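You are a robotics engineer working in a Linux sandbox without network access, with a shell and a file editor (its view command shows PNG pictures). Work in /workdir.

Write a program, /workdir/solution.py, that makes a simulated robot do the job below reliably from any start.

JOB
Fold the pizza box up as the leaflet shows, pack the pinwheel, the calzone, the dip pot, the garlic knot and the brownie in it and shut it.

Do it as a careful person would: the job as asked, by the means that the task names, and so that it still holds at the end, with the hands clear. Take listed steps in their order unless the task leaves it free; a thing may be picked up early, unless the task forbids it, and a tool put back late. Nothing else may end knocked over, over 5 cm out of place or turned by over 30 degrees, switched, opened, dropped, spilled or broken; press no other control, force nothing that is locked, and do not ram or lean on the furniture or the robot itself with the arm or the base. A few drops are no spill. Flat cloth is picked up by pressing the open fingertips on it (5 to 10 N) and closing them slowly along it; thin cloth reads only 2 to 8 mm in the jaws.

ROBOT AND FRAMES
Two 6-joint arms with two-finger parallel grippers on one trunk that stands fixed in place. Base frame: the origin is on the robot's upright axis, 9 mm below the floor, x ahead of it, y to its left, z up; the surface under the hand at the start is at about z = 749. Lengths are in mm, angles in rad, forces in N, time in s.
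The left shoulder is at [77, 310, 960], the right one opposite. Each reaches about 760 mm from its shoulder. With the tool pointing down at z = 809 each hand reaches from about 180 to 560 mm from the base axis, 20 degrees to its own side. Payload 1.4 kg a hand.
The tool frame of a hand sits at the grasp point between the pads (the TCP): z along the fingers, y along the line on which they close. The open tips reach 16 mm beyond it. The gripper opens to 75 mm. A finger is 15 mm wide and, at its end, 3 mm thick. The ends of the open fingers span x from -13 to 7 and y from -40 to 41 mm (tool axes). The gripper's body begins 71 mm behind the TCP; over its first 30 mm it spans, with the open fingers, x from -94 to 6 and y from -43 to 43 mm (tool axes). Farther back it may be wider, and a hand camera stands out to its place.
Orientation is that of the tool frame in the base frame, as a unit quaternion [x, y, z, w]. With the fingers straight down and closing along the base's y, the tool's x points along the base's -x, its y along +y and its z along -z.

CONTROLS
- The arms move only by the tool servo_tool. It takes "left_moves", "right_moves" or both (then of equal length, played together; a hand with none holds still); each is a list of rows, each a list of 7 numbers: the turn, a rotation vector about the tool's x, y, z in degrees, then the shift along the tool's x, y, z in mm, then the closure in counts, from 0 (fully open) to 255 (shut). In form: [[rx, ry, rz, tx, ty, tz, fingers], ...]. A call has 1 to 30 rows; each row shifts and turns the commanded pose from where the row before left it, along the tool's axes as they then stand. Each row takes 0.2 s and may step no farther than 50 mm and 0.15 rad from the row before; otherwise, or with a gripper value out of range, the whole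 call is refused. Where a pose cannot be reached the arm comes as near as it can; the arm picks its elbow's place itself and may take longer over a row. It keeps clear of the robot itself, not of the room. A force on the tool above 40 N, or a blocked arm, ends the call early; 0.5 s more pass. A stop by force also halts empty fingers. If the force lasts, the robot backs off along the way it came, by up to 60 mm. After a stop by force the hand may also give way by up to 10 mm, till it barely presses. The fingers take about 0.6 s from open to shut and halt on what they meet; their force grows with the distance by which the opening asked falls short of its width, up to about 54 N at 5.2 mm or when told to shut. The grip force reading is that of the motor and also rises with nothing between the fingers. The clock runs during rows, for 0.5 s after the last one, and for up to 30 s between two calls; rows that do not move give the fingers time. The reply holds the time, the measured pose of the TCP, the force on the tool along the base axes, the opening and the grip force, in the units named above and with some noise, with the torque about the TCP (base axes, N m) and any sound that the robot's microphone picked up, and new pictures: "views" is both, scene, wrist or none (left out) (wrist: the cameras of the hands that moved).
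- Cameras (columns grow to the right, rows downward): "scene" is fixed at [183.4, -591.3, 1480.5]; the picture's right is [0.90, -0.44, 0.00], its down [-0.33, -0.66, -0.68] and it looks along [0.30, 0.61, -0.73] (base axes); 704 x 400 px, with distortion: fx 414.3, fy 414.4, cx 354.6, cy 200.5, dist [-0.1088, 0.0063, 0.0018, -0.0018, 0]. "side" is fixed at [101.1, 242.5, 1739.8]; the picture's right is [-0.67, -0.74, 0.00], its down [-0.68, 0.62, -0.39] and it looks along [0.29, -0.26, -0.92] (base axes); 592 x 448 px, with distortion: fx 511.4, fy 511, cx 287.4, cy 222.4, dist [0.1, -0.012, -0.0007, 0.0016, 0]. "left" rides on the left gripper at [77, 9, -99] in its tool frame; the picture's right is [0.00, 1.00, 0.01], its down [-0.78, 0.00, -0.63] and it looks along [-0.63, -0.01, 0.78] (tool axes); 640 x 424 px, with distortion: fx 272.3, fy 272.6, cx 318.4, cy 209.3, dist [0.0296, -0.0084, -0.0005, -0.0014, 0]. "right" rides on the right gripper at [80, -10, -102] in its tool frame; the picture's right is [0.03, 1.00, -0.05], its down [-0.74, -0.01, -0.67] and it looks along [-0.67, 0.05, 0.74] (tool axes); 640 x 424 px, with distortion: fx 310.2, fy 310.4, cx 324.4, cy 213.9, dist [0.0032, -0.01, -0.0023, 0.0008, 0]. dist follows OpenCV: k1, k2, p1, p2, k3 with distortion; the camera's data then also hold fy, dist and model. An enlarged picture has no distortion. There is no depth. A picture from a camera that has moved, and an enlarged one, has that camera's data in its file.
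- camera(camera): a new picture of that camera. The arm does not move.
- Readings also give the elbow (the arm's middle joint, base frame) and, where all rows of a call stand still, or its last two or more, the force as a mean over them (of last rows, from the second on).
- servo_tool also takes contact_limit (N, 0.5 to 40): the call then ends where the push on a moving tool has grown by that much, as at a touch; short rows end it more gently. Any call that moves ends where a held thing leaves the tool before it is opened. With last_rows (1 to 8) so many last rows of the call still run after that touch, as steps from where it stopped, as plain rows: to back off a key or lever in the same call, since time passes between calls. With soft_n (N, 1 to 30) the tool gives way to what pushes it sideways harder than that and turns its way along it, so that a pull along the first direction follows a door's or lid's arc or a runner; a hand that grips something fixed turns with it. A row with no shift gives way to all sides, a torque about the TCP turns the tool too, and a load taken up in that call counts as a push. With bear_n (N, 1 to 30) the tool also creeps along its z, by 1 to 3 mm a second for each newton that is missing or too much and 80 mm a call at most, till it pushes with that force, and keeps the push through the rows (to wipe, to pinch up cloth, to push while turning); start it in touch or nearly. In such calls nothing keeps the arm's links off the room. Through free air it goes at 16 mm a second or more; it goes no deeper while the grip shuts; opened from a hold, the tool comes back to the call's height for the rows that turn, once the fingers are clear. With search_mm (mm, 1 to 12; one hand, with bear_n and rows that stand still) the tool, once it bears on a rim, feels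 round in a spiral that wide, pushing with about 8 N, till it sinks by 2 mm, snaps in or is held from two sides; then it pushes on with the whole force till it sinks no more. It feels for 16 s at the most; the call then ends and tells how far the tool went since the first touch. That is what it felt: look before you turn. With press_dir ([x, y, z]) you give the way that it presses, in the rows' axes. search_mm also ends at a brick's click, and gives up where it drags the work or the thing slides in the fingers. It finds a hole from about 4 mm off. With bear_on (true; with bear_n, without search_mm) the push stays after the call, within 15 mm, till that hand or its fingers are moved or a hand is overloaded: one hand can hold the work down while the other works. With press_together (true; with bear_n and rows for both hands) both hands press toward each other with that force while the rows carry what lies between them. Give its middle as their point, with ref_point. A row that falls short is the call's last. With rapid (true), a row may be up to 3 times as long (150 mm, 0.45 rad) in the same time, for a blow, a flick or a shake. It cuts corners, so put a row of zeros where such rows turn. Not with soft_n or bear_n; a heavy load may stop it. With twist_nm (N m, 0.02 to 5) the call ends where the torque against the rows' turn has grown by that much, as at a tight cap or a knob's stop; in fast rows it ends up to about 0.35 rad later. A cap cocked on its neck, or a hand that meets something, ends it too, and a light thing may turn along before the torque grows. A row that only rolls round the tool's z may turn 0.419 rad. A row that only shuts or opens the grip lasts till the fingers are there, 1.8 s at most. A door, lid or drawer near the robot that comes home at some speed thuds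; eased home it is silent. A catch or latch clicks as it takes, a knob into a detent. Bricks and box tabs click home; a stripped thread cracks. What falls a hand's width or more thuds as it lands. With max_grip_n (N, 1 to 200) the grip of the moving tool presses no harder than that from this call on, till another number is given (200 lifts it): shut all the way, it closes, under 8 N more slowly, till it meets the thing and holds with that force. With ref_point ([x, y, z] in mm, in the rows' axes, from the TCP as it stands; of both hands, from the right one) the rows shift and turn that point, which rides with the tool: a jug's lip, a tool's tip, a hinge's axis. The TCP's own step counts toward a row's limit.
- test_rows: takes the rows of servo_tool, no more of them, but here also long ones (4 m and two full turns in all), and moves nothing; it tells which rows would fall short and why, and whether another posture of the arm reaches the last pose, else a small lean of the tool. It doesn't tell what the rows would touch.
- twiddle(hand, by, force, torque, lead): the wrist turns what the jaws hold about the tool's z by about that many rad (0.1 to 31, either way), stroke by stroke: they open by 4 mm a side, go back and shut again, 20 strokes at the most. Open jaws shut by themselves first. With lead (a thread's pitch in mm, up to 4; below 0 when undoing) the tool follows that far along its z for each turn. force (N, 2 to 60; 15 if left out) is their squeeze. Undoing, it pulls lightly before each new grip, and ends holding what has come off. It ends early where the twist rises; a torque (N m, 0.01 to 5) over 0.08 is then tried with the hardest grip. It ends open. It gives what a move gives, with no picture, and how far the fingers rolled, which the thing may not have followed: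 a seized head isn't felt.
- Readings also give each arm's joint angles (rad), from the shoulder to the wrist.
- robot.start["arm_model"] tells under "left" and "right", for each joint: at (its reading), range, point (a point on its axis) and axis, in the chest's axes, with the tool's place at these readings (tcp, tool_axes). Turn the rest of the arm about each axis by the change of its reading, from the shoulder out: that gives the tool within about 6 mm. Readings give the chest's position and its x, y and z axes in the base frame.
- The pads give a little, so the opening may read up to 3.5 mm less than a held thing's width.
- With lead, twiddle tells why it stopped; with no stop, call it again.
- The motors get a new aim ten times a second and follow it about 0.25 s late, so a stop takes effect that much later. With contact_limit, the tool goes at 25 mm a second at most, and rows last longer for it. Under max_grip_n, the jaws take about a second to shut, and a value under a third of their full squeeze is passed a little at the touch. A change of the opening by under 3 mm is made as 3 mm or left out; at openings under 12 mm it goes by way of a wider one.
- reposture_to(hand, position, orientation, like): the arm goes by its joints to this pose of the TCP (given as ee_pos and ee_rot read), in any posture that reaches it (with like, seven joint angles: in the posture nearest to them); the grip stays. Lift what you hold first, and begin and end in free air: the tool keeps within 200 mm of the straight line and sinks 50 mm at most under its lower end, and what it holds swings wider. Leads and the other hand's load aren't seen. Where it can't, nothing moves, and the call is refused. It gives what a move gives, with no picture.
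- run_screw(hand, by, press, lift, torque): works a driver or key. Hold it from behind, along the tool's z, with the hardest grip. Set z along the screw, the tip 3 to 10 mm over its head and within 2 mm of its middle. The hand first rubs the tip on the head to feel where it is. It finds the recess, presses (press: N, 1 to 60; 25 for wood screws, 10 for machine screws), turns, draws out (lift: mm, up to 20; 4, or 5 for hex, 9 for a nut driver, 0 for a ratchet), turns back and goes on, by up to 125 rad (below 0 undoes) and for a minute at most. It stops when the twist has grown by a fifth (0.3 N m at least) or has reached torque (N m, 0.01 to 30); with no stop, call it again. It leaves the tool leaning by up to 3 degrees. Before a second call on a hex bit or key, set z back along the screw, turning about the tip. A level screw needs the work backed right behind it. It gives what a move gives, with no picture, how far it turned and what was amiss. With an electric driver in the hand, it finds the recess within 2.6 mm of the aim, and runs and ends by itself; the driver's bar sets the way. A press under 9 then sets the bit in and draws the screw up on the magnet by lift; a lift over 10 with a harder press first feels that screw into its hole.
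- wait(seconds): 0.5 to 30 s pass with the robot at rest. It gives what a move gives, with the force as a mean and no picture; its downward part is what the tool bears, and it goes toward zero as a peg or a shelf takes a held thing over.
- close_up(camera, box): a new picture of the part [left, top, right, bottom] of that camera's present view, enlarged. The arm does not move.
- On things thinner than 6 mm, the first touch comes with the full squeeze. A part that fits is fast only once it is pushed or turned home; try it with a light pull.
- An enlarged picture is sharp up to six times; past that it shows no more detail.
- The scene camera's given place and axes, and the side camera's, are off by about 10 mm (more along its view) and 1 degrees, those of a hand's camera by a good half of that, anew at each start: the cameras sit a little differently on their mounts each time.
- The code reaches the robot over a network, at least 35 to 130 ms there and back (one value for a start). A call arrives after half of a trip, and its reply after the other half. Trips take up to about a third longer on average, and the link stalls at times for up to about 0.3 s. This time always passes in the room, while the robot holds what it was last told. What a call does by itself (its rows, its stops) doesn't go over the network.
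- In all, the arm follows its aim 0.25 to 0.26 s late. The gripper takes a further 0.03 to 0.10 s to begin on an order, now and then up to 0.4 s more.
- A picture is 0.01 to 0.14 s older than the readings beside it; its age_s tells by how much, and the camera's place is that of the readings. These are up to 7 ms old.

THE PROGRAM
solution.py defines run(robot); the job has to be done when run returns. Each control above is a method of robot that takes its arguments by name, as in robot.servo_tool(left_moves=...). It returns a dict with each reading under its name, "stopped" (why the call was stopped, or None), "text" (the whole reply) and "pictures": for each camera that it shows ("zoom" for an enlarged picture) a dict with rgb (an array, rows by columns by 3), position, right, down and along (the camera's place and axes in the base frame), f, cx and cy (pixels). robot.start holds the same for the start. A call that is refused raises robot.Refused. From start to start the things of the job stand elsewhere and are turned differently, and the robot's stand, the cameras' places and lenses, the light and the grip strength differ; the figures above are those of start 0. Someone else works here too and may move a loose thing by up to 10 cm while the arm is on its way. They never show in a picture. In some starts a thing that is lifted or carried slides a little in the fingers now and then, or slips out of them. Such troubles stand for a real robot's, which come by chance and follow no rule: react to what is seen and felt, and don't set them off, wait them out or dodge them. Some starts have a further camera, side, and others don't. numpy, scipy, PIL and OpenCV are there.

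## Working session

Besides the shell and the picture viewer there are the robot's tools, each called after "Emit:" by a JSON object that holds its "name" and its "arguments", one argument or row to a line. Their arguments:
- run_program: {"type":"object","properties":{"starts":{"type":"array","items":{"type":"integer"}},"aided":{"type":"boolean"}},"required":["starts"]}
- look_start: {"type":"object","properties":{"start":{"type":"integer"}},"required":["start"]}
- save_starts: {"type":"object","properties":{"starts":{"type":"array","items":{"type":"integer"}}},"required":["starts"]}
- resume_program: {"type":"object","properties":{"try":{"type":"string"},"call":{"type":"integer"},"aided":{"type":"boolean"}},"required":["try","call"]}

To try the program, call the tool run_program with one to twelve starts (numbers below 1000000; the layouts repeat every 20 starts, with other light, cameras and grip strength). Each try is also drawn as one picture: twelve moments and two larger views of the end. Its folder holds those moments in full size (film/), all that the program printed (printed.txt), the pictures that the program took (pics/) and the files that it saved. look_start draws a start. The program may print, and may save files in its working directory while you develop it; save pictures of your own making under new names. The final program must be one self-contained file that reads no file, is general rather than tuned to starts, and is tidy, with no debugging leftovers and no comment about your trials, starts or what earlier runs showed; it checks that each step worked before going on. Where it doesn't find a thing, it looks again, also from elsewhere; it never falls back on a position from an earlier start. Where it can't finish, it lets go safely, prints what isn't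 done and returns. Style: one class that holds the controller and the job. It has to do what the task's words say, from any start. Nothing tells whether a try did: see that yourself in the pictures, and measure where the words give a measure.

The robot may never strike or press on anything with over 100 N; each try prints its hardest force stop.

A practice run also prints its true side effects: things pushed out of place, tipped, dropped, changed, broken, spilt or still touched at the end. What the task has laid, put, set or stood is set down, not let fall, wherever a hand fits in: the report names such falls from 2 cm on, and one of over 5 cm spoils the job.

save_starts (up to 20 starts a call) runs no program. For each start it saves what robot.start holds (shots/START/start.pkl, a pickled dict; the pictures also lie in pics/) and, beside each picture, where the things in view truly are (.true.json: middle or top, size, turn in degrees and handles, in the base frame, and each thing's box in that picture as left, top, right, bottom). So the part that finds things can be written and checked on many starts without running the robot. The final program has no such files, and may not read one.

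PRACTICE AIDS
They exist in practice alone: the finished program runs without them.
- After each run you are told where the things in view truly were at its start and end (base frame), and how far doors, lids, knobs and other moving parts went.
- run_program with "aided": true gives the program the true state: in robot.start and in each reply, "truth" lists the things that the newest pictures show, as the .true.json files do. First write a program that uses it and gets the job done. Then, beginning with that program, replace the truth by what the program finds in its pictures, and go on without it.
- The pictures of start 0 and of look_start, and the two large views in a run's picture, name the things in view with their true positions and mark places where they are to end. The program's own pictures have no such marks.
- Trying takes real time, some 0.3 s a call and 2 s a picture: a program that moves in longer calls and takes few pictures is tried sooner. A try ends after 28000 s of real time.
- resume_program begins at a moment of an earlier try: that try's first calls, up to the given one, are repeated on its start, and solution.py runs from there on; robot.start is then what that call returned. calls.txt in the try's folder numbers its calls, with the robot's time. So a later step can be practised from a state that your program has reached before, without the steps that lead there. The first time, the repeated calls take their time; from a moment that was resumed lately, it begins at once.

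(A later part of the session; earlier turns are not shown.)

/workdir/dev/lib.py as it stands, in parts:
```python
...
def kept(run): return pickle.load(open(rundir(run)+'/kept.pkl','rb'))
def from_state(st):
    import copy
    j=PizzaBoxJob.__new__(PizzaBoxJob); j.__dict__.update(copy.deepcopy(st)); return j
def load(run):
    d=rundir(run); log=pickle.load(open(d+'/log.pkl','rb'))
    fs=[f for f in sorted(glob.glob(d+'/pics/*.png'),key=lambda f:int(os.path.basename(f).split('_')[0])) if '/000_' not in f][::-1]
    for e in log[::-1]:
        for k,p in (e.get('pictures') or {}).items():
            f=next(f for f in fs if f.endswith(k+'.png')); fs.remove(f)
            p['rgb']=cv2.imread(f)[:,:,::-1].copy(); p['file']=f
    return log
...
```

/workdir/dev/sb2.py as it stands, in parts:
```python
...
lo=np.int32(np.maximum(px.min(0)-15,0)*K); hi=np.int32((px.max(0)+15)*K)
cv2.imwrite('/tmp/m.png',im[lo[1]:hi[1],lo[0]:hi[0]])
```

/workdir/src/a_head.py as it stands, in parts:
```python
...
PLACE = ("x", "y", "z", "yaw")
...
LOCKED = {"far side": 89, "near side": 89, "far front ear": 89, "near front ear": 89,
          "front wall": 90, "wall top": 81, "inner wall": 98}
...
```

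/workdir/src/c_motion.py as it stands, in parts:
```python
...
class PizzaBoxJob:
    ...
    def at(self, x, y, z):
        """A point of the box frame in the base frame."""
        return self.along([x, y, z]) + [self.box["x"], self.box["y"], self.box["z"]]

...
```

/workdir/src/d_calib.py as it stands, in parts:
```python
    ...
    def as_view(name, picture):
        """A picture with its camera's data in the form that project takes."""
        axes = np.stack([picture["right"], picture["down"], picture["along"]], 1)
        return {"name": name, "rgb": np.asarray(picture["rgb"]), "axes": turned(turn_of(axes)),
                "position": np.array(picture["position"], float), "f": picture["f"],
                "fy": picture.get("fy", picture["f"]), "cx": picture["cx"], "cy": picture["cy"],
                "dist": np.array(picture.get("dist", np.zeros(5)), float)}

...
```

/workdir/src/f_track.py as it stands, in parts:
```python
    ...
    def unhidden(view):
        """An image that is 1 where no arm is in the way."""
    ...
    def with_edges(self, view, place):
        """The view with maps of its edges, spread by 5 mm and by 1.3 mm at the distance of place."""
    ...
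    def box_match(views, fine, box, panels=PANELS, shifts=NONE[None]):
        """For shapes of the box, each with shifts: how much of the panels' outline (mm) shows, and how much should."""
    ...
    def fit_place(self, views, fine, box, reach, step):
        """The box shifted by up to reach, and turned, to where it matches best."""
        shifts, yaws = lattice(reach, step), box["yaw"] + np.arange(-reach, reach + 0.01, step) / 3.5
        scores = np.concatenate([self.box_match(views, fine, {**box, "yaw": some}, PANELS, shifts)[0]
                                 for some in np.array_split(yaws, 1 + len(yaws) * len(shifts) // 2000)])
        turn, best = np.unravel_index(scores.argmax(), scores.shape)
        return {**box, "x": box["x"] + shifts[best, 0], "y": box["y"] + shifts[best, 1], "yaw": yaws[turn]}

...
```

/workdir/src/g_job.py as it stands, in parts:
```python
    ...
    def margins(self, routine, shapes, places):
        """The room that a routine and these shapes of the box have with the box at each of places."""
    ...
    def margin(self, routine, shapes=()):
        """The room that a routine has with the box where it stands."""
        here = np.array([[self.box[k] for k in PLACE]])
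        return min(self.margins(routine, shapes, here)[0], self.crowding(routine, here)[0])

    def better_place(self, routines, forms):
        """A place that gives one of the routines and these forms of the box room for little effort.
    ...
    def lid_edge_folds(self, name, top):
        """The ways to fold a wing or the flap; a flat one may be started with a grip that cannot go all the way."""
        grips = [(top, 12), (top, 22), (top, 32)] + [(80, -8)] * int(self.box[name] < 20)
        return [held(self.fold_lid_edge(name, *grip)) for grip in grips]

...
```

```bash
cd /workdir && cat src/f_work.py; sed -n 1,40p src/b_routines.py; cat > dev/w1.py <<'E'
exec(open('/workdir/dev/lib.py').read())
import time
j=from_state(kept(sys.argv[1])['mark near side'])
j.box.update({**LOCKED,'back wall':30,'lid':8,'near side':89,'far side':89,'far back ear':85,'near back ear':85})
print(j.box)
for name,top in (('near wing',157),('far wing',157),('flap',118)):
  for rep in range(3):
    routines=j.lid_edge_folds(name,top)
    room,eff,mv=j.better_place(routines,[j.box])
    j.box.update(zip(PLACE,mv.args[0]))
    print(name,room,mv.args[0],[round(j.margin(r),1) for r in routines])
E
python3 dev/w1.py 077_start63
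```

```text
    # ------------------------------------------------------------------ the routines that fold and shut the box

    def pinch_side(self, hand, name):
        """Start a flat side: one finger pins the base while the other presses on the side's edge and lifts it.

        The pad has little hold on an edge that lies on the table, so a first small pinch makes room for a second.
        """
        out = np.sign(PANELS[name][1][0])
        jaw, axis, y = np.sign(outward(hand)[0, 1] * out), -out * ALONG, 80 * SIDE[hand]

        def outer(z, load=0.0):
            return stop((157 * out, y, z), ry(4 * out) @ outward(hand), (1.5, 37.5 * jaw, 16), -load * UP)

        def inner(roll, load, moment=0.0, z=3.0):
            contact = (1.5, (-33.5 if roll > 0 else -37.5) * jaw, 16)
            return stop((79.3 * out, y, z), ry(-roll * out) @ outward(hand), contact,
                        -load * (UP + 0.15 * out * ACROSS), moment * axis)

        def pinch(top, opening):
            lift = (inner(roll, 20 - roll / 15, min(0.1, roll / 200)) for roll in np.arange(2.5, top + 1, 4.5))
            return [act(hand, OPEN, outer(70), outer(5), outer(0, 1), rest=1),
                    act(hand, OPEN, *(inner(-2.3, load, -0.3 - load / 140) for load in (5, 9, 15, 20)), step=3, rest=1),
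                    act(hand, opening, rest=4, squeeze=20), act(hand, opening, *lift, squeeze=20),
                    act(hand, opening, inner(top, 10), inner(top, 4), inner(top, 0), inner(top, 0, z=9), squeeze=3),
                    act(hand, OPEN, inner(top / 2, 0, z=45), outer(70))]

        return pressed(OTHER[hand], -92 * SIDE[hand], 18, pinch(25, 42) * int(self.box[name] < 6) + pinch(43, 28))

    def fold_side(self, hand, name, top):
        """Bend a started side over to the angle top, from where it springs back to upright."""
        out, now = np.sign(PANELS[name][1][0]), min(self.box[name], 75)
        hinge, aside = np.array([96.5 * out, 55 * SIDE[hand], 1.5]), out * ACROSS
        contact = (7, 37.5 * np.sign(outward(hand)[0, 1] * out), 16)

        def pad(angle, push=0.0, away=NONE):
            spoke, normal = rz(90 * out) @ arc(angle), rz(90 * out) @ arc(angle + 90)
            roll = ry(out * np.interp(angle, [50, 90], [10, 0]))
            overlap = np.interp(angle, [20, 30, 90], [15, 20, 13])
            point = 50.8 * spoke - overlap * roll @ UP if angle < 90 else 38 * spoke
            force = push * unit(normal - UP * np.clip(angle / 8 - 17, 0, 1))
            return stop(hinge + point - 1.5 * normal + away, roll @ outward(hand, -25), contact, force)

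        return pressed(OTHER[hand], -72 * SIDE[hand], 21, [
            act(hand, OPEN, pad(now, away=14 * aside + 60 * UP), pad(now, away=14 * aside), pad(now, away=-4 * aside)),
            act(hand, OPEN, *(pad(a, np.clip((a - self.box[name]) / 12, 0, 3.5), -4 * aside * (a < 60))
                              for a in np.arange(135, now + 3, -10)[::-1]), step=6, firm=30),
            act(hand, OPEN, pad(138, 5), pad(141, 7), pad(144, 10), *[pad(top, 14)] * 8, step=5, firm=35),
            act(hand, OPEN, pad(135, 4), *(pad(a) for a in (120, 100, 80, 65)), pad(65, away=60 * UP), step=15)])

    def fold_ear(self, name, top):
        """Sweep an ear round its upright crease with the shut fingers while the other hand holds its side."""
        out, end = np.sign(PANELS[name][1])
        hand = "left" if end > 0 else "right"
        hold, axes = np.array([98 * out, -60 * end, 29]), outward(OTHER[hand], -33)
        if locked(self.box):
            hold, axes = FRONT_GRIP, leaning(0)

        def finger(angle, push=0.0, z=28.0):
            turn = rz((angle - 19) * out * end)
            return stop([96.5 * out, 98.2 * end, z] + turn @ (42 * end * ALONG), outward(hand, -26),
                        force=rz(angle * out * end) @ (-push * out * ACROSS))

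        start = self.box[name] - 16
        return [*gripping(OTHER[hand], hold, axes), act(OTHER[hand], SHUT, stop(hold, axes, force=-15 * UP)),
                act(hand, SHUT, finger(start, z=95), finger(start), step=15),
                act(hand, SHUT, *(finger(a, min(2, (a - start - 16) / 10)) for a in np.linspace(start + 20, top, 9)),
                    *[finger(top, 2)] * 7, step=10, firm=25),
                act(hand, SHUT, *(finger(a) for a in np.linspace(top, 75, 5)), finger(75, z=95), step=16),
                *releasing(OTHER[hand], hold, axes)]

    def raise_front(self, wall):
        """Lift the box by a side to get a finger under the front wall, and bend that up."""
        (hold, axes), foot = side_grip(wall), np.array([20.0 * wall, -101.5, 1.5])

        def under(point, push=NONE):
            return stop(foot + point, leaning(35), (1.5, -37.5, 15), push)

        return [*gripping("left", hold, axes),
                act("right", OPEN, under((0, -123, 90)), under((0, -123, -0.5)), step=15),
                act("left", SHUT, stop(hold + 28 * UP, axes), step=8, rest=1),
                act("right", OPEN, under((0, -92, -0.5)), under(92 * arc(15)), step=8),
                act("left", SHUT, stop(hold, axes), stop(hold, axes, force=-15 * UP), step=8),
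                act("right", OPEN, *(under(90 * arc(a), 1.5 * arc(a + 90)) for a in (30, 45, 60, 75, 88, 96)),
                    step=10, rest=8),
                act("right", OPEN, *(under(90 * arc(a)) for a in (75, 60, 45)), under((0, -150, 70)), step=18),
                *releasing("left", hold, axes)]

    def roll_front(self, wall):
        """Push the raised front wall upright and roll its top over the ears, so that it ends between the jaws.

        A top that is curled already is taken astride: one finger pushes the wall while the other presses the top down.
        """
        (hold, axes), back = side_grip(wall), (1.5, 39, 16)

        def behind(angle, push=0.0, away=NONE):
            point = [0, -105.5, -16.5] + 106.3 * arc(angle) + away
            return stop(point, leaning(np.interp(angle, [40, 70], [24, 10])), back, push * arc(angle + 90))

        def over(hinge, radius, angle, push):
            point = np.array([0, hinge, 52.6]) + radius * arc(angle) - 3 * arc(angle + 90)
            return stop(point, leaning(min(10, (255 - angle) / 3)), back, push * arc(angle + 90))

        def astride(angle, push=0.0, away=NONE):
            point = [0, -103, 1.5] + 43 * arc(angle) + away
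            return stop(point, leaning(np.interp(angle, [50, 70, 90], [38, 30, 10])), (1.5, -20, 16),
                        push * arc(angle + 90))

        now = np.clip(self.box["front wall"], 33, 80)
        if self.box["wall top"] + self.box["inner wall"] < 70:
            work = [act("right", OPEN, behind(now, away=[0, -20, 40]), behind(now, away=[0, -20, 0]),
                        *(behind(a, 1.5 * (a > now + 10)) for a in np.linspace(now, 90, 5)), step=10),
                    act("right", OPEN, *(over(-101.5, 39, a, 3.5) for a in (120, 150, 180, 200, 220)),
                        *(over(-94.6, 34, a, 4) for a in (225, 240, 255)), step=8, firm=2),
                    act("right", OPEN, stop((0, -112, 14), leaning(0), force=-2 * UP), step=8, rest=1)]
        else:
            work = [act("right", 40, astride(now, away=[0, -16, 50]), astride(now, away=[0, -16, 0]), step=10),
                    act("right", 40, *(astride(a, 2 * (a > now)) for a in np.linspace(now, 90, 5)),
                        *(stop((0, y, z), leaning(0), force=-3 * UP)
                          for y, z in ((-84, 40), (-86, 30), (-89, 22), (-92, 15))),
                        step=8, firm=8)]
        return [*gripping("left", hold, axes), act("left", SHUT, stop(hold, axes, force=-15 * UP)),
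                *work, *releasing("left", hold, axes)]

    def raise_lid(self, x):
        """Tip the box to get a finger under the lid, then swing the back wall and the lid up."""
        def pad(point, opening=OPEN):
            return stop(point, leaning(-35), (1.5, opening / 2, 15))

        def swung(angles, opening):
            bends = [max(a - 90, min(a, self.box["lid"])) for a in angles]
            return [pad(on_lid(a - bend, bend, 205, x=x), opening) for a, bend in zip(angles, bends)]

        if self.box["back wall"] + self.box["lid"] < 8:
            work = [act("left", OPEN, pad((x, 405, 80)), pad((x, 405, 4)), step=15),
                    act("right", SHUT, stop(FRONT_GRIP + 10 * UP, leaning(9), torque=0.1 * ACROSS), step=5, rest=1),
                    act("left", OPEN, pad((x, 364, 4)), *swung([10], OPEN), step=10),
                    act("right", SHUT, stop(FRONT_GRIP, leaning(0), force=-10 * UP, torque=-0.12 * ACROSS), step=5)]
        else:
            work = [act("left", OPEN, pad((x, 470, 80)), pad((x, 470, 8)), pad((x, 364, 8)), step=15)]
        return held([*work, act("left", OPEN, *swung([25, 40, 55], OPEN), step=20),
                     act("left", 40, *swung([70, 90, 105, 118], 40), step=20, rest=20),
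                     act("left", 40, *swung([105, 90, 70, 55], 40), pad(on_lid(48, 0, 290, x=x), 40), step=25)])

    def fold_lid_edge(self, name, top, tilt):
        """Grip a wing or the flap of the raised lid and turn it round its crease; flatten a bent lid on the way."""
        out = np.sign(PANELS[name][1][0])
        point = np.array([120 * out, 305, 1.5] if out else [0, 362, 1.5])
        fingers = rz(-tilt * (out or -1)) @ -ALONG
        edge = np.cross(fingers, UP) * (out or 1)
        axes = np.stack([edge, np.cross(fingers, edge), fingers], 1)

        def jaws(angles, back=0.0, moment=0.0):
            turn, shift = panel_frames({**self.box, **dict.fromkeys(PLACE, 0.0), **dict(zip(names, angles))})[name]
            return stop(turn @ (point - back * fingers) + shift, turn @ axes,
                        torque=moment * turn @ [*PANELS[name][2], 0])

        names = (name, "back wall", "lid")
        now = [self.box[panel] for panel in names]
        bent, end = (top, 34 if out else 20, 8), (0.57 * top, 34 if out else 27, 8)
        flatten = np.linspace(now, (now[0], 45, -10), 8) if self.box["lid"] > 20 else [now]
        fold = np.linspace(flatten[-1], bent, 14)
        return [act("left", OPEN, jaws(now, 80), jaws(now), step=15, rest=1), act("left", SHUT, rest=4),
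                act("left", SHUT, *map(jaws, flatten),
                    *(jaws(a, 0, min(0.15, (a[0] - now[0]) / 130)) for a in fold), rest=20),
                act("left", SHUT, *map(jaws, np.linspace(bent, end, 6))),
                act("left", 45, jaws(end), jaws(end), jaws(end, 80), step=15)]

    def shut_lid(self):
        """Swing the lid over; one finger pushes its flap in behind the front wall, the other presses it home."""
        def tip(point, lean, push=0.0, jaw=0.0, press=0.0):
            return stop(point, leaning(lean), (1.5, 17.5 * jaw, 15), push * ALONG - press * UP)

        def on_flap(gap, fold, outside=3.0, push=0.0):
            point = on_lid(90, 90 - gap, 192.9) + 27 * arc(gap - fold) + outside * arc(90 + gap - fold)
            return tip(point, 40, push, -1)

        wall, lid, flap = self.box["back wall"], self.box["lid"], self.box["flap"]
        behind = [tip(on_lid(wall, lid, 290, 50, 60) + 40 * UP, -60), tip(on_lid(wall, lid, 260, 50, 60), -65),
                  tip(on_lid(wall, lid, 170, 45, 50), -65)]
        rise = [tip(on_lid(a, lid, 190 - a * 2 / 3, 3, max(80 - a * 4 / 3, 0)), np.clip(a + lid - 132, -65, -45))
                for a in np.linspace(wall - 7, 90, 5)]
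        tuck = [on_flap(gap, max(fold, flap), 1, push) for gap, fold, push in (
            (16.5, 70, 2), (15.5, 78, 3.5), (14.5, 88, 4.5), (15.5, 99, 5), (16.5, 108, 5),
            (17.5, 114, 5), (17.5, 116, 5), (15, 116, 5), (12, 116, 5), (8.5, 114, 4.5))]
        home = [tip((0, y, z), lean, push, 1, press) for y, z, lean, push, press in (
            (-59, 75, 28, 2, 0), (-62, 70, 15, 0, 1), (-63, 61, 4, 0, 2), (-63, 52, -3, 0, 3), (-63, 52, -3, 0, 5))]
        return [act("right", 35, tip((0, -135, 110), 20, jaw=1), tip((0, -120, 40), 35, jaw=1),
                    tip((0, -105, 40), 35, jaw=1)),
                act("left", SHUT, *(behind if wall + lid < 75 else behind[2:]), *rise, step=18),
                act("left", SHUT, *(tip(on_lid(90, a, 130, 3), -45, -1) for a in np.linspace(lid + 8, 68, 7))),
                act("right", 35, tip((0, -150, 60), 35, jaw=1), tip((0, -150, 165), 40, jaw=1), on_flap(26, flap, 15),
                    step=15),
                act("right", 35, on_flap(26, flap), on_flap(17, flap), step=6),
                act("left", SHUT, tip((0, 20, 130), -45), tip((0, 125, 80), -10), tip((0, 120, 38), -10),
                    tip((0, 106, 38), -10), step=15),
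                act("right", 35, *tuck, *home, *home[-1:] * 4, step=6, firm=12),
                act("right", 35, tip((0, -63, 58), 0, jaw=1), tip((0, -90, 130), 10, jaw=1), step=15),
                act("left", SHUT, tip((0, 130, 40), -10), tip((0, 200, 110), -20), step=20)]


# Routines: lists of acts in the box frame. They are first checked for room, then performed.

def stop(point, axes, contact=TIP, force=NONE, torque=NONE):
    """The fingertip's pose and load when the tool's point contact is at point and exerts a force."""
    offset = axes @ (np.asarray(contact) - TIP)
    return point - offset, axes, np.asarray(force, float), torque + np.cross(offset, force) / 1000


def act(hand, opening, *stops, step=12, rest=0, squeeze=200, firm=0):
    """A hand goes through stops; with firm, it aims up to that much farther to get to each."""
    return {"hand": hand, "opening": opening, "stops": stops, "step": step, "rest": rest,
            "squeeze": squeeze, "firm": firm}


def openers(routine):
    """For each hand in a routine its first act, cut down to the first stop."""
    return {part["hand"]: {**part, "stops": part["stops"][:1]} for part in reversed(routine)}


def arc(degrees):
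    """The direction that rises from the box's front over the top to its back."""
    return rx(-degrees) @ -ALONG


def leaning(degrees):
    """Jaws along the box, the hand leaning toward its front."""
    return rx(degrees) @ facing(180)


def outward(hand, pitch=0.0):
    """Jaws across the box, the camera toward the hand's own end of it."""
    return facing(180 - 90 * SIDE[hand], pitch)


def pressed(hand, y, force, work):
    """Do work while the open fingertips of a hand pin the card to the table."""
    def tips(z, load=0.0):
        return stop((0, y, z), outward(hand, -35), (7, 0, 16), -load * UP)
{'base': 0.0, 'far side': 89, 'near side': 89, 'far front ear': 89, 'near front ear': 89, 'far back ear': 85, 'near back ear': 85, 'front wall': 90, 'wall top': 81, 'inner wall': 98, 'back wall': 30, 'lid': 8, 'far wing': np.float64(1.0), 'near wing': np.float64(0.0), 'flap': np.float64(1.0), 'x': np.float64(380.71604109418524), 'y': np.float64(-224.1145400466452), 'z': np.float64(728.2079164005636), 'yaw': np.float64(10.361342430308184)}
move [ 380.72 -224.11  728.21   10.36] by [  24.59 -185.01    0.    -11.39] 12.673256134292814 [53.37]
near wing 12.673256134292814 [ 405.3  -409.13  728.21   -1.02] [np.float64(12.7), np.float64(-35.5), np.float64(-35.5), np.float64(-26.2)]
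move [ 405.3  -409.13  728.21   -1.02] by [ 4.82 -0.82  0.    0.1 ] 16.816462569408042 [51.25]
near wing 16.816462569408042 [ 410.12 -409.95  728.21   -0.92] [np.float64(16.8), np.float64(-35.5), np.float64(-35.5), np.float64(-27.0)]
move [ 410.12 -409.95  728.21   -0.92] by [ 0. -0.  0. -0.] 16.816462569408042 [51.25]
near wing 16.816462569408042 [ 410.12 -409.95  728.21   -0.92] [np.float64(16.8), np.float64(-35.5), np.float64(-35.5), np.float64(-27.0)]
move [ 410.12 -409.95  728.21   -0.92] by [-14.69  11.8    0.     7.16] 20.23707809644237 [51.25]
far wing 20.23707809644237 [ 395.44 -398.15  728.21    6.24] [np.float64(-35.5), np.float64(-35.5), np.float64(-41.5), np.float64(44.2)]
move [ 395.44 -398.15  728.21    6.24] by [ 0. -0.  0.  0.] 20.23707809644237 [55.81]
far wing 20.23707809644237 [ 395.44 -398.15  728.21    6.24] [np.float64(-35.5), np.float64(-35.5), np.float64(-41.5), np.float64(44.2)]
move [ 395.44 -398.15  728.21    6.24] by [ 0. -0.  0.  0.] 20.23707809644237 [55.81]
far wing 20.23707809644237 [ 395.44 -398.15  728.21    6.24] [np.float64(-35.5), np.float64(-35.5), np.float64(-41.5), np.float64(44.2)]
move [ 395.44 -398.15  728.21    6.24] by [-56.52 105.69   0.   -22.4 ] 21.369133900098458 [51.34]
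flap 21.369133900098458 [ 338.92 -292.45  728.21  -16.17] [np.float64(-77.9), np.float64(-54.4), np.float64(21.5), np.float64(-65.2)]
move [ 338.92 -292.45  728.21  -16.17] by [ 0. -0.  0. -0.] 21.369133900098458 [51.34]
flap 21.369133900098458 [ 338.92 -292.45  728.21  -16.17] [np.float64(-77.9), np.float64(-54.4), np.float64(21.5), np.float64(-65.2)]
move [ 338.92 -292.45  728.21  -16.17] by [ 0. -0.  0. -0.] 21.369133900098458 [51.34]
flap 21.369133900098458 [ 338.92 -292.45  728.21  -16.17] [np.float64(-77.9), np.float64(-54.4), np.float64(21.5), np.float64(-65.2)]
```

```bash
cd /workdir && grep -a "first near wing" -A6 runs/073_start43/notes.txt runs/068_start3/notes.txt | cut -c1-200; cat > dev/w2.py <<'E'
exec(open('/workdir/dev/lib.py').read())
for run in sys.argv[1:]:
    j=from_state(kept(run)['mark near side'])
    j.box.update({**LOCKED,'back wall':30,'lid':8,'near side':89,'far side':89,'far back ear':85,'near back ear':85})
    print(run,{h:{k:np.round(v,3) for k,v in j.errors[h].items()} for h in ('left',)})
    for name,top in (('near wing',157),):
      for r in j.lid_edge_folds(name,top):
        out=[]
        for y in range(-400,301,100):
            P=np.array([(x,y,j.box['z'],yaw) for x in range(300,460,8) for yaw in range(-25,26,3)])
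            m=j.margins(r,[j.box],P); i=m.argmax(); out.append('%d:%d(%d,%d)'%(y,m[i],P[i,0],P[i,3]))
        print(*out)
E
python3 dev/w2.py 077_start63 073_start43; sed -n 1,140p src/a_head.py
```

```text
runs/073_start43/notes.txt:[974 1109s] first near wing -0.50 157
runs/073_start43/notes.txt-[974 1109s] margins [-11.1, -20.9, -33.9, -96.7]
runs/073_start43/notes.txt-[974 1109s] move [ 368.8 -186.9  731.2    5.1] by [  38.  -201.3    0.     1.5] 13.2 [52.4]
runs/073_start43/notes.txt-[981 1127s]   confirm 1358 3366 1358
runs/073_start43/notes.txt-[983 1130s] R [-1 -99 21] e[-1 -1 -1] r[0 0 0] w55.6 g0 |
runs/073_start43/notes.txt-[985 1132s] R w8.6 g52 |
runs/073_start43/notes.txt-[989 1138s]    insist [-2  3  1  0]
--
runs/068_start3/notes.txt:[960 976s] first near wing -0.50 157
runs/068_start3/notes.txt-[960 976s] margins [-10.2, -20.0, -33.0]
runs/068_start3/notes.txt-[960 976s] move [ 371.  -179.8  735.1    4.1] by [  22.9 -103.1    0.    -6.8] 2.83 [66.2]
runs/068_start3/notes.txt-[965 987s]   confirm 1892 4463 1892
runs/068_start3/notes.txt-[967 990s] R [-1 -100 22] e[-1 -2 0] r[0 0 0] w55.6 g0 |
runs/068_start3/notes.txt-[969 992s] R w8.6 g51 | wt=81
runs/068_start3/notes.txt-[973 996s]    insist [ 2 -1  1  0]
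077_start63 {'left': {'lens': array([-5.14, -0.29,  0.76]), 'aim': array([ 0., -0., -0.]), 'zero': array([ 0.01, -0.  ,  0.01, -0.04,  0.04, -0.01]), 'shift': array([-0.07, -0.13, -1.98]), 'lean': array([ 0.  , -0.02,  0.01]), 'sag': array([0.  , 0.  , 0.  , 0.01, 0.01, 0.  ]), 'play': array([ 0.,  0.,  0.,  0.,  0., -0.])}}
-400:11(404,-1) -300:-2(388,-1) -200:-15(428,2) -100:-15(404,23) 0:-16(420,17) 100:-17(388,20) 200:-22(332,-10) 300:-100(380,-1)
-400:-4(420,2) -300:0(396,-4) -200:-11(412,2) -100:-15(404,23) 0:-16(420,17) 100:-17(388,20) 200:-22(356,-16) 300:-99(316,23)
-400:-16(348,17) -300:-11(428,2) -200:-15(428,2) -100:-15(404,23) 0:-15(348,17) 100:-17(388,20) 200:-20(316,-22) 300:-99(300,23)
-400:5(412,5) -300:-10(412,8) -200:-15(420,17) -100:-18(412,17) 0:-23(356,23) 100:-26(324,14) 200:-27(340,-1) 300:-105(300,14)
073_start43 {'left': {'lens': array([ 0.88,  2.9 , -0.83]), 'aim': array([-0., -0., -0.]), 'zero': array([ 0.01, -0.01,  0.01, -0.04,  0.04, -0.01]), 'shift': array([0.99, 1.81, 0.49]), 'lean': array([-0.  , -0.02,  0.01]), 'sag': array([0.  , 0.  , 0.  , 0.01, 0.02, 0.  ]), 'play': array([0., 0., 0., 0., 0., 0.])}}
-400:15(412,-1) -300:-1(396,-1) -200:-15(420,2) -100:-15(356,20) 0:-15(324,11) 100:-18(444,-7) 200:-21(364,-10) 300:-101(372,2)
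-400:0(452,8) -300:1(388,-4) -200:-11(412,2) -100:-15(404,17) 0:-15(356,20) 100:-17(388,-1) 200:-21(372,-16) 300:-99(316,23)
-400:-16(300,5) -300:-11(404,-1) -200:-16(372,-7) -100:-15(404,17) 0:-15(348,17) 100:-16(300,5) 200:-19(348,-22) 300:-99(300,23)
-400:8(412,5) -300:-8(412,8) -200:-15(324,11) -100:-18(332,14) 0:-21(356,-13) 100:-26(300,8) 200:-27(340,-1) 300:-106(300,-10)
"""Fold a pizza box from its flat blank, pack five pieces of food in it and shut it.

Lengths are in mm. The box frame has its origin on the table under the middle of the
base, x across the box (away from the robot), y toward the lid and z up.
"""
import re
from contextlib import contextmanager, suppress
from functools import partial
from itertools import product

import cv2
import numpy as np
from scipy.ndimage import map_coordinates
from scipy.optimize import least_squares
from scipy.spatial.distance import cdist
from scipy.spatial.transform import Rotation

SIDE = {"left": 1.0, "right": -1.0}
OTHER = {"left": "right", "right": "left"}
ACROSS, ALONG, UP = np.eye(3)
NONE = np.zeros(3)
DOWN = np.diag([-1.0, 1.0, -1.0])
OPEN, SHUT = 75.0, 0.0
ROWS = 30
TRIES = 6
PLACE = ("x", "y", "z", "yaw")

# The arms: link lengths, joint limits, joint stiffness (N m / rad), friction (rad) and weights (N).
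TCP = np.array([44.0, 0.0, 166.3])
TIP = np.array([1.5, 0.0, 15.0])
TIP_CORNERS = np.array([[6.3, -38.5, 14.2], [6.3, 38.5, 14.2]])
LOWER = np.array([-2.5, -1.5, 0.42, -1.535, -1.535, -2.059])
UPPER = np.array([2.5, 2.05, 3.05, 1.535, 1.535, 2.059])
STIFFNESS = np.array([80.0, 80.0, 80.0, 10.0, 10.0, 10.0])
GEAR_FLEX = 0.09
FRICTION = np.radians([0.4, 1.3, 0.95, 1.25, 1.0, 0.72])
PLATE = (np.array([0.0, 0.0, 821.0]), np.eye(3), np.array([162.0, 440.0, 37.0]))
TRUNK = (np.array([-55.0, 0.0, 1250.0]), np.eye(3), np.array([55.0, 55.0, 430.0]))
WEIGHTS = 9.81 * np.array([0, 1.47, 0.98, 0.47, 0.4, 0.6])

# What is unknown about an arm, each with its count and expected size.
ARM_ERRORS = {
    "lens": (3, 8.0), "aim": (3, 0.012), "zero": (6, np.radians([1, 1, 1, 4, 4, 4])),
    "shift": (3, 20.0), "lean": (3, 0.02), "sag": (6, np.radians([0, 0.06, 0.06, 0.6, 0.6, 0])),
    "play": (6, 0.002),
}
ERROR_COUNT = sum(count for count, _ in ARM_ERRORS.values())

# The blank: for each panel its parent, a point on its crease, the crease's axis and its outline.
CARD = 3.0


def mirrored(outline):
    return [(-x, y) for x, y in outline[::-1]]


def symmetric(half):
    return half + mirrored(half)


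WALL = [(96.5, -98.2), (147.3, -98.2), (147.3, 98.2), (96.5, 98.2)]
FRONT_EAR = [(99.5, -98.2), (99.5, -157.6), (135.2, -157.6), (145.3, -137.6), (145.3, -98.2)]
BACK_EAR = [(145.3, 98.2), (145.3, 136.4), (135.2, 156.4), (99.5, 156.4), (99.5, 98.2)]
WING = [(92.2, 159.0), (100.6, 160.8), (109.3, 166.1), (117.6, 175.4), (126.1, 188.9),
        (134.7, 205.8), (134.7, 321.5), (92.2, 338.3)]
SLOT = [(34.8, -97.0), (34.8, -92.4), (71.4, -92.4), (71.4, -97.0)]
PANELS = {
    "base": (None, (0, 0), (1, 0), symmetric([(96.5, -101.5), (96.5, 101.5)])),
    "far side": ("base", (96.5, 0), (0, -1), WALL),
    "near side": ("base", (-96.5, 0), (0, 1), mirrored(WALL)),
    "far front ear": ("far side", (122, -98.2), (-1, 0), FRONT_EAR),
    "near front ear": ("near side", (-122, -98.2), (-1, 0), mirrored(FRONT_EAR)),
    "far back ear": ("far side", (122, 98.2), (1, 0), BACK_EAR),
    "near back ear": ("near side", (-122, 98.2), (1, 0), mirrored(BACK_EAR)),
    "front wall": ("base", (0, -101.5), (-1, 0),
                   symmetric([(97.7, -152.6), (97.7, -107.0), (96.5, -101.5)])),
    "wall top": ("front wall", (0, -152.6), (-1, 0), symmetric([(93.5, -159.5), (93.5, -152.6)])),
    "inner wall": ("wall top", (0, -159.5), (-1, 0),
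                   symmetric([(36.0, -207.8), (37.5, -210.8), (69.0, -210.8), (70.5, -207.8),
                              (90.5, -207.8), (93.5, -159.5)])),
    "back wall": ("base", (0, 101.5), (1, 0), symmetric([(96.4, 101.5), (96.4, 152.6)])),
    "lid": ("back wall", (0, 152.6), (1, 0), symmetric([(92.2, 152.6), (92.2, 345.5)])),
    "far wing": ("lid", (92.2, 250), (0, -1), WING),
    "near wing": ("lid", (-92.2, 250), (0, 1), mirrored(WING)),
    "flap": ("lid", (0, 345.5), (1, 0), symmetric([(86.8, 345.5), (75.2, 387.8)])),
}

# The angles of the panels when the front wall is locked or has sprung back, and when the lid is shut or is not.
LOCKED = {"far side": 89, "near side": 89, "far front ear": 89, "near front ear": 89,
          "front wall": 90, "wall top": 81, "inner wall": 98}
CURLED = {"front wall": 50, "wall top": 50, "inner wall": 60}
CLOSED = {"back wall": 90, "lid": 92, "far wing": 89, "near wing": 89, "flap": 87,
          "far back ear": 89, "near back ear": 89}
FRONT_GRIP = np.array([0.0, -98.0, 22.0])
AJAR = [{"back wall": 88, "lid": 76}, {"back wall": 70, "lid": 50}, {"back wall": 45, "lid": 35}]


def ring(radius, z, first=0, last=337.5, count=16):
    angles = np.radians(np.linspace(first, last, count))
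    return np.stack([radius * np.cos(angles), radius * np.sin(angles), np.full(count, z)], 1)


# The food: points on the surface of each piece, from the middle of its foot. It is gripped along y.
FOOD = {
    "pinwheel": np.r_[ring(24, 0), ring(25.5, 8), ring(24, 16), ring(19, 19)],
    "calzone": np.r_[ring(37, 2, -10, 190), ring(36, 8, -10, 190), ring(29, 16, -8, 188),
                     ring(14, 23) + [0, 12, 0]] - [0, 15, 0],
    "dip pot": np.r_[ring(22, 0), ring(26, 19), ring(26, 21.5)],
    "garlic knot": np.r_[ring(15, 0), ring(21, 8), ring(17, 16), ring(8, 22)],
    "brownie": np.r_[ring(31, 0, 45, 315, 4), ring(30, 22, 45, 315, 4)],
}
WINGS = ("near wing", "far wing")
SYMMETRY = {"calzone": 180, "brownie": 90}
GENTLE = 3.3

# The colour of each piece against white card (logs of red, red / green and green / blue),
# how much it varies, and in which direction it differs from what lies round it.
COLOURS = {
    "pinwheel": ((-0.25, 0.48, 0.58), (0.4, 0.19, 0.25), (0, 1, 1)),
    "calzone": ((-0.03, 0.27, 0.55), (0.3, 0.1, 0.17), (0.2, 1, 1)),
    "dip pot": ((0.0, -0.03, 0.03), (0.4, 0.1, 0.13), (2.5, 0, 0)),
    "garlic knot": ((-0.08, 0.12, 0.5), (0.35, 0.08, 0.2), (0.3, 0.5, 1.3)),
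    "brownie": ((-1.25, 0.23, 0.15), (0.4, 0.1, 0.25), (-0.7, 1.5, 0)),
}


def about(axis, angle):
    """Turns by angles (rad) about the axis 0, 1 or 2."""
    m, i, j = np.zeros((*np.shape(angle), 3, 3)), (axis + 1) % 3, (axis + 2) % 3
    m[..., axis, axis] = 1
    m[..., i, i] = m[..., j, j] = np.cos(angle)
    m[..., j, i] = np.sin(angle)
    m[..., i, j] = -m[..., j, i]
    return m


def rx(degrees):
    return about(0, np.radians(degrees))
```

```bash
cd /workdir && sed -n 1,75p src/d_calib.py; ls runs/076_start63/pics | sort -n | awk -F_ '$1>1195 && $1<1300' | tr '\n' ' '; cat runs/076_start63/pics/1202_left.json
```

```text
    # ------------------------------------------------------------------ pictures

    @staticmethod
    def as_view(name, picture):
        """A picture with its camera's data in the form that project takes."""
        axes = np.stack([picture["right"], picture["down"], picture["along"]], 1)
        return {"name": name, "rgb": np.asarray(picture["rgb"]), "axes": turned(turn_of(axes)),
                "position": np.array(picture["position"], float), "f": picture["f"],
                "fy": picture.get("fy", picture["f"]), "cx": picture["cx"], "cy": picture["cy"],
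                "dist": np.array(picture.get("dist", np.zeros(5)), float)}

    def camera_pose(self, hand, tip, axes, errors):
        lens, aim = self.mount[hand]
        return tip + axes @ (lens + errors["lens"]), axes @ turned(errors["aim"]) @ aim

    def look(self, name, points=None):
        """A new picture, enlarged round points if given, with the camera's place as well as it is known."""
        if name in SIDE:
            position, axes = self.camera_pose(name, *self.pose(name), self.errors[name])
        else:
            position, axes = self.fixed[name]["position"], self.fixed[name]["axes"]
        if points is None:
            picture = self.robot.camera(camera=name)["pictures"][name]
        else:
            pixels, size = project(self.fixed[name], points)[0], np.array(self.fixed[name]["rgb"].shape[1::-1])
            frame = np.r_[np.clip(pixels.min(0) - 18, 0, size - 40), np.clip(pixels.max(0) + 18, 40, size)]
            picture = self.robot.close_up(camera=name, box=[int(v) for v in frame])["pictures"]["zoom"]
        arms = np.concatenate([arm_balls(hand, *self.pose(hand), self.width(hand)) + [0, 0, 0, 1 if hand == name else 6]
                               for hand in SIDE])
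        view = {**self.as_view(name, picture), "position": position, "axes": axes, "arms": arms}
        return {**view, "free": self.unhidden(view)}

    # ------------------------------------------------------------------ calibration on the flat blank

    @staticmethod
    def blank_places(view, table=745.0):
        """A few places at which the outline of the flat blank fits a view, the best first."""
        cell, found = 4.0, []
        grid = np.moveaxis(np.mgrid[-150:950:cell, -800:900:cell, 0:1], 0, -1)[:, :, 0] + table * UP
        pixels, inside = project(view, grid)
        inside &= cv2.erode(pick(view["free"], pixels), np.ones((3, 3))) > 0
        plan = sample(np.log(view["rgb"].min(2) + np.float32(40)) - warmth(view["rgb"]), pixels)
        slope = np.stack(np.gradient(cv2.GaussianBlur(plan, (0, 0), 1.2)), -1)
        slope = np.float32(slope / (np.linalg.norm(slope, axis=-1, keepdims=True) + 0.02) * inside[..., None])
        for yaw in np.arange(-60, 60.1, 1.5):
            turn = rz(yaw)[:2, :2]
            cells = np.round(EDGE_POINTS[:, :2] @ turn.T / cell).astype(int)
            low = cells.min(0)
            pattern = np.zeros((*(cells.max(0) - low + 1), 2), np.float32)
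            np.add.at(pattern, tuple((cells - low).T), -EDGE_NORMALS[:, :2] @ turn.T)
            _, score, _, (j, i) = cv2.minMaxLoc(cv2.matchTemplate(slope, pattern, cv2.TM_CCORR))
            found.append((score, *(grid[i - low[0], j - low[1]] - CARD * UP), yaw))
        places = np.array(sorted(found, reverse=True))[:, 1:]
        alike = cdist(places * [1, 1, 0, 4], places * [1, 1, 0, 4]) < 25
        return places[~np.tril(alike, -1).any(1)][:5]

    def fit_camera(self, view, doubt):
        """The camera's pose in the box frame from the flat blank's outline; doubt is in degrees."""
        turn = self.along(np.eye(3))
        first = turn.T @ (view["position"] - self.at(0, 0, 0))
        hidden = ~self.in_sight(view, folded(self.box))[1] & (view["name"] in self.fixed)
        view = {**view, "position": first, "axes": turn.T @ view["axes"]}
        light = view["rgb"].min(2).astype(np.float32)
        pixels, inside = project(view, EDGE_POINTS - 12 * EDGE_NORMALS)
        if inside.sum() < 60:
            return None
        white = np.percentile(sample(light, pixels[inside]), 75)
        dark = cv2.morphologyEx(np.uint8(view["rgb"].max(2) < 0.3 * white), cv2.MORPH_OPEN, np.ones((9, 9)))
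        free = 1 - cv2.dilate(dark, np.ones((9, 9)))
        soft = 0.3 * np.clip(light / white, 0.5, 1) - np.clip(warmth(view["rgb"]), -0.1, 0.5)
        soft = cv2.GaussianBlur(soft, (0, 0), 2.5)
        scale = 0.015 * np.linalg.norm(EDGE_POINTS - first, axis=1, keepdims=True)
        pairs = np.stack([EDGE_POINTS - scale * EDGE_NORMALS, EDGE_POINTS + scale * EDGE_NORMALS])[:, ::3]

1210_left.json 1210_left.png 1211_right.json 1211_right.png 1212_zoom.json 1212_zoom.png 1213_zoom.json 1213_zoom.png 1216_left.json 1216_left.png 1217_right.json 1217_right.png 1218_scene.json 1218_scene.png 1249_left.json 1249_left.png 1250_right.json 1250_right.png 1251_zoom.json 1251_zoom.png 1252_zoom.json 1252_zoom.png 1257_left.json 1257_left.png 1258_right.json 1258_right.png 1259_scene.json 1259_scene.png 1280_left.json 1280_left.png 1281_right.json 1281_right.png 1282_zoom.json 1282_zoom.png 1283_zoom.json 1283_zoom.png 1288_left.json 1288_left.png 1289_right.json 1289_right.png 1290_scene.json 1290_scene.png cat: runs/076_start63/pics/1202_left.json: No such file or directory
```

```bash
cd /workdir && cat > dev/w3.py <<'E'
exec(open('/workdir/dev/lib.py').read())
j=from_state(kept('077_start63')['mark near side'])
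j.box.update({**LOCKED,'back wall':0,'lid':0,'near side':89,'far side':89,'far back ear':85,'near back ear':85})
fs=sorted(glob.glob('runs/076_start63/pics/*_zoom.png'),key=lambda f:int(os.path.basename(f).split('_')[0]))
fs=[f for f in fs]
print(len(fs),[os.path.basename(f)[:-9] for f in fs[::2]])
ims=[]
for f in fs:
    d=json.load(open(f[:-4]+'.json'))
    if 'position' not in d: print(d); break
    if d['position'][1]>0 and int(os.path.basename(f).split('_')[0])>int(sys.argv[1]):
        im=cv2.imread(f); s=min(250/im.shape[1],220/im.shape[0]); im=cv2.resize(im,None,fx=s,fy=s,interpolation=cv2.INTER_AREA); c=np.zeros((220,250,3),np.uint8); c[:im.shape[0],:im.shape[1]]=im
        cv2.putText(c,os.path.basename(f)[:-9],(3,14),0,0.5,(0,255,255),1); ims.append(c)
ims=ims[:30]
cv2.imwrite('/tmp/m.png',np.vstack([np.hstack(ims[i:i+6]) for i in range(0,30,6)]))
E
python3 dev/w3.py 1000
```

```text
193 ['004', '106', '116', '165', '234', '269', '312', '356', '399', '441', '510', '542', '574', '606', '666', '728', '761', '821', '854', '913', '945', '976', '1007', '1038', '1097', '1132', '1213', '1252', '1283', '1314', '1345', '1376', '1413', '1444', '1477', '1510', '1541', '1576', '1584', '1617', '1650', '1685', '1720', '1753', '1771', '1804', '1835', '1866', '1899', '1932', '1950', '1981', '2014', '2047', '2080', '2113', '2131', '2164', '2195', '2228', '2261', '2292', '2310', '2328', '2359', '2392', '2425', '2456', '2491', '2522', '2553', '2584', '2623', '2656', '2687', '2718', '2751', '2784', '2802', '2835', '2868', '2901', '2932', '2963', '2981', '3014', '3049', '3082', '3113', '3144', '3162', '3195', '3230', '3265', '3296', '3327', '3345']
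```

View /tmp/m.png

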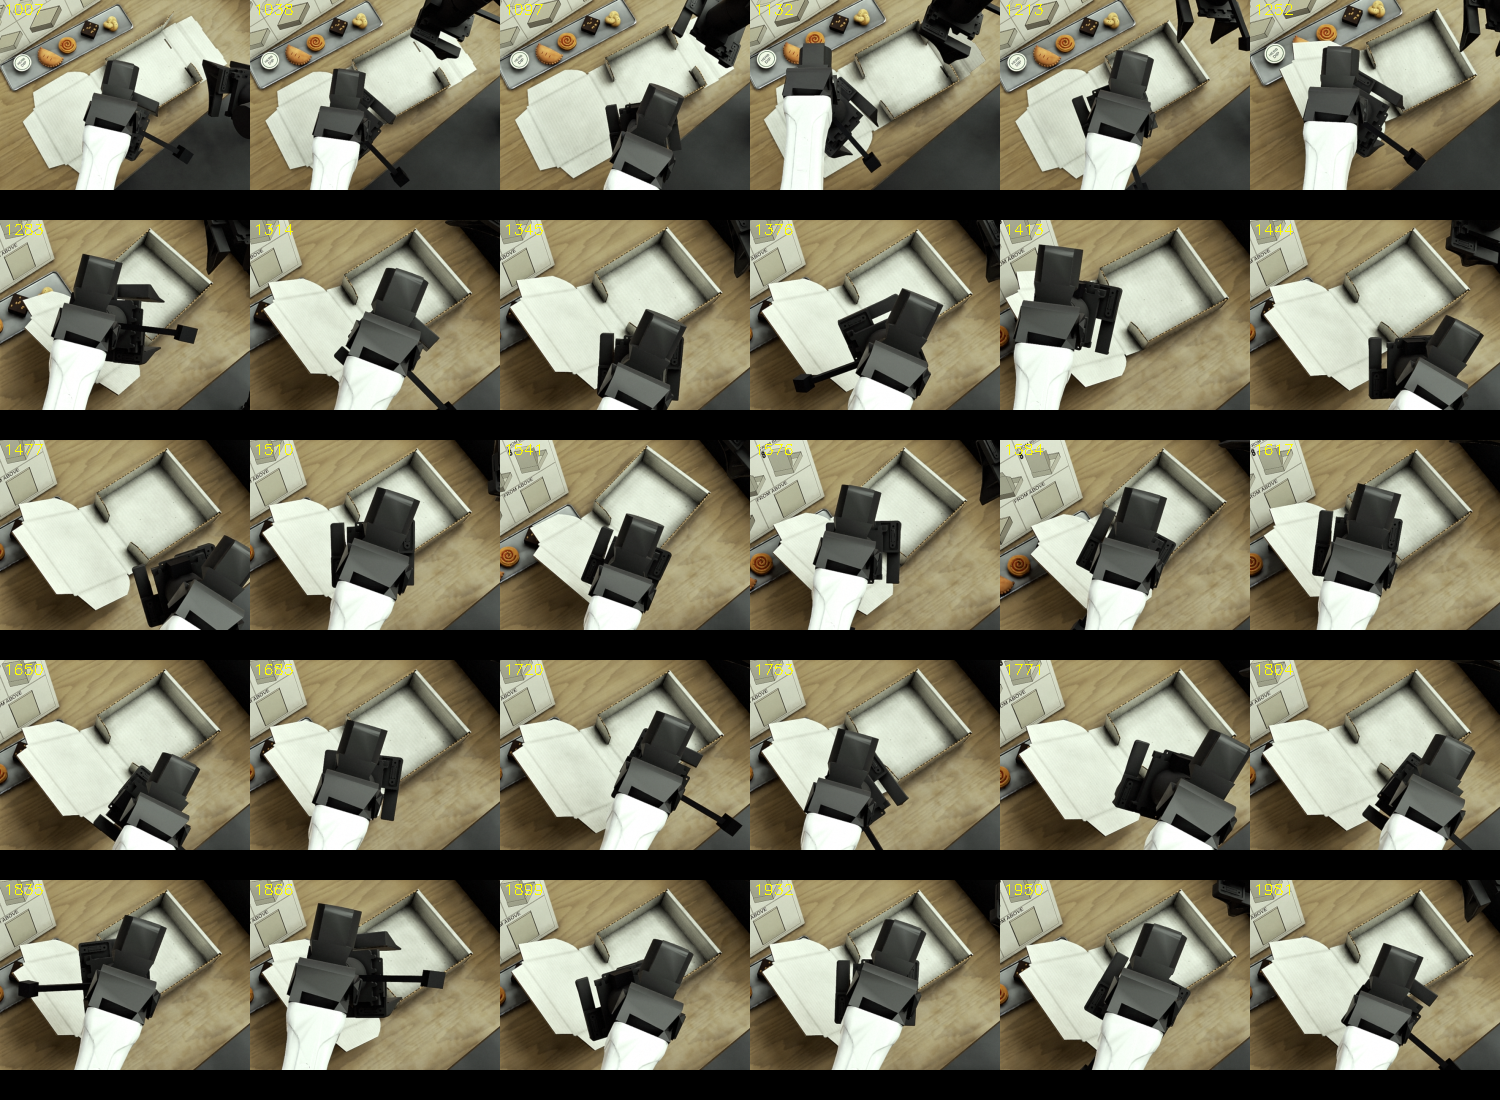

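```bash
cd /workdir && cat > dev/w4.py <<'E'
exec(open('/workdir/dev/lib.py').read())
j=from_state(kept('077_start63')['mark near side'])
j.box.update({**LOCKED,'back wall':30,'lid':8,'near side':89,'far side':89,'far back ear':85,'near back ear':85,'x':410,'y':-400,'yaw':0})
fs=sorted(glob.glob('runs/076_start63/pics/*_zoom.png'),key=lambda f:int(os.path.basename(f).split('_')[0]))
for f in fs:
    n=int(os.path.basename(f).split('_')[0])
    d=json.load(open(f[:-4]+'.json'))
    if d['position'][1]>0 and 1260<n<2000:
        vs=[]
        for nm,k in (('scene',n-1),('side',n)):
            g=f'runs/076_start63/pics/{k}_zoom'; p=json.load(open(g+'.json')); p['rgb']=cv2.imread(g+'.png')[:,:,::-1].copy()
            v={**j.as_view(nm,p),'position':j.fixed[nm]['position'],'axes':j.fixed[nm]['axes'],'arms':np.zeros((0,4))}
            v['free']=j.unhidden(v); vs.append(j.with_edges(v,j.at(0,50,20)))
        b=j.fit_place(vs,False,j.box,60,6); b=j.fit_place(vs,True,b,6,1.5); j.box=b
        print(n,[round(b[k],1) for k in PLACE],j.box_match(vs,True,b)[0].item().__round__(),[round(j.margin(r)) for r in j.lid_edge_folds('near wing',157)])
E
python3 dev/w4.py | sed 's/np.float64//g'
```

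```text
1283 [(426.5), (-382.0), (728.2), (5.1)] 1183 [-2, -10, -35, -4]
1314 [(429.5), (-400.0), (728.2), (-4.3)] 1426 [-6, -35, -35, -61]
1345 [(437.0), (-398.5), (728.2), (-4.7)] 1481 [-10, -35, -35, -67]
1376 [(431.0), (-397.0), (728.2), (-4.3)] 1718 [-7, -35, -35, -62]
1413 [(444.5), (-388.0), (728.2), (-9.0)] 2282 [-38, -35, -46, -105]
1444 [(437.0), (-397.0), (728.2), (-2.1)] 2314 [2, -35, -35, -49]
1477 [(432.5), (-395.5), (728.2), (-3.9)] 2021 [-6, -35, -35, -61]
1510 [(432.5), (-398.5), (728.2), (-3.9)] 1516 [-5, -35, -35, -59]
1541 [(476.0), (-398.5), (728.2), (10.3)] 2041 [1, -35, -35, 1]
1576 [(485.0), (-386.5), (728.2), (6.4)] 1770 [1, -35, -35, -14]
1584 [(485.0), (-386.5), (728.2), (6.4)] 1983 [1, -35, -35, -14]
1617 [(464.0), (-400.0), (728.2), (-1.7)] 1933 [-35, -35, -35, -54]
1650 [(438.5), (-398.5), (728.2), (-2.1)] 2104 [2, -35, -35, -49]
1685 [(431.0), (-397.0), (728.2), (-3.0)] 1768 [-1, -35, -35, -53]
1720 [(425.0), (-397.0), (728.2), (-4.7)] 1832 [-7, -35, -35, -63]
1753 [(432.5), (-400.0), (728.2), (-4.3)] 2094 [-7, -35, -35, -62]
1771 [(432.5), (-398.5), (728.2), (-4.3)] 1694 [-7, -35, -35, -62]
1804 [(440.0), (-398.5), (728.2), (-3.4)] 2074 [-5, -35, -35, -59]
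1835 [(432.5), (-398.5), (728.2), (-3.9)] 2073 [-5, -35, -35, -59]
1866 [(434.0), (-398.5), (728.2), (-3.9)] 2016 [-5, -35, -35, -60]
1899 [(441.5), (-398.5), (728.2), (-3.9)] 1779 [-7, -35, -35, -62]
1932 [(423.5), (-397.0), (728.2), (-4.7)] 1635 [-7, -35, -35, -63]
1950 [(423.5), (-397.0), (728.2), (-4.7)] 1817 [-7, -35, -35, -63]
1981 [(425.0), (-397.0), (728.2), (-5.6)] 1748 [-12, -35, -35, -69]
```

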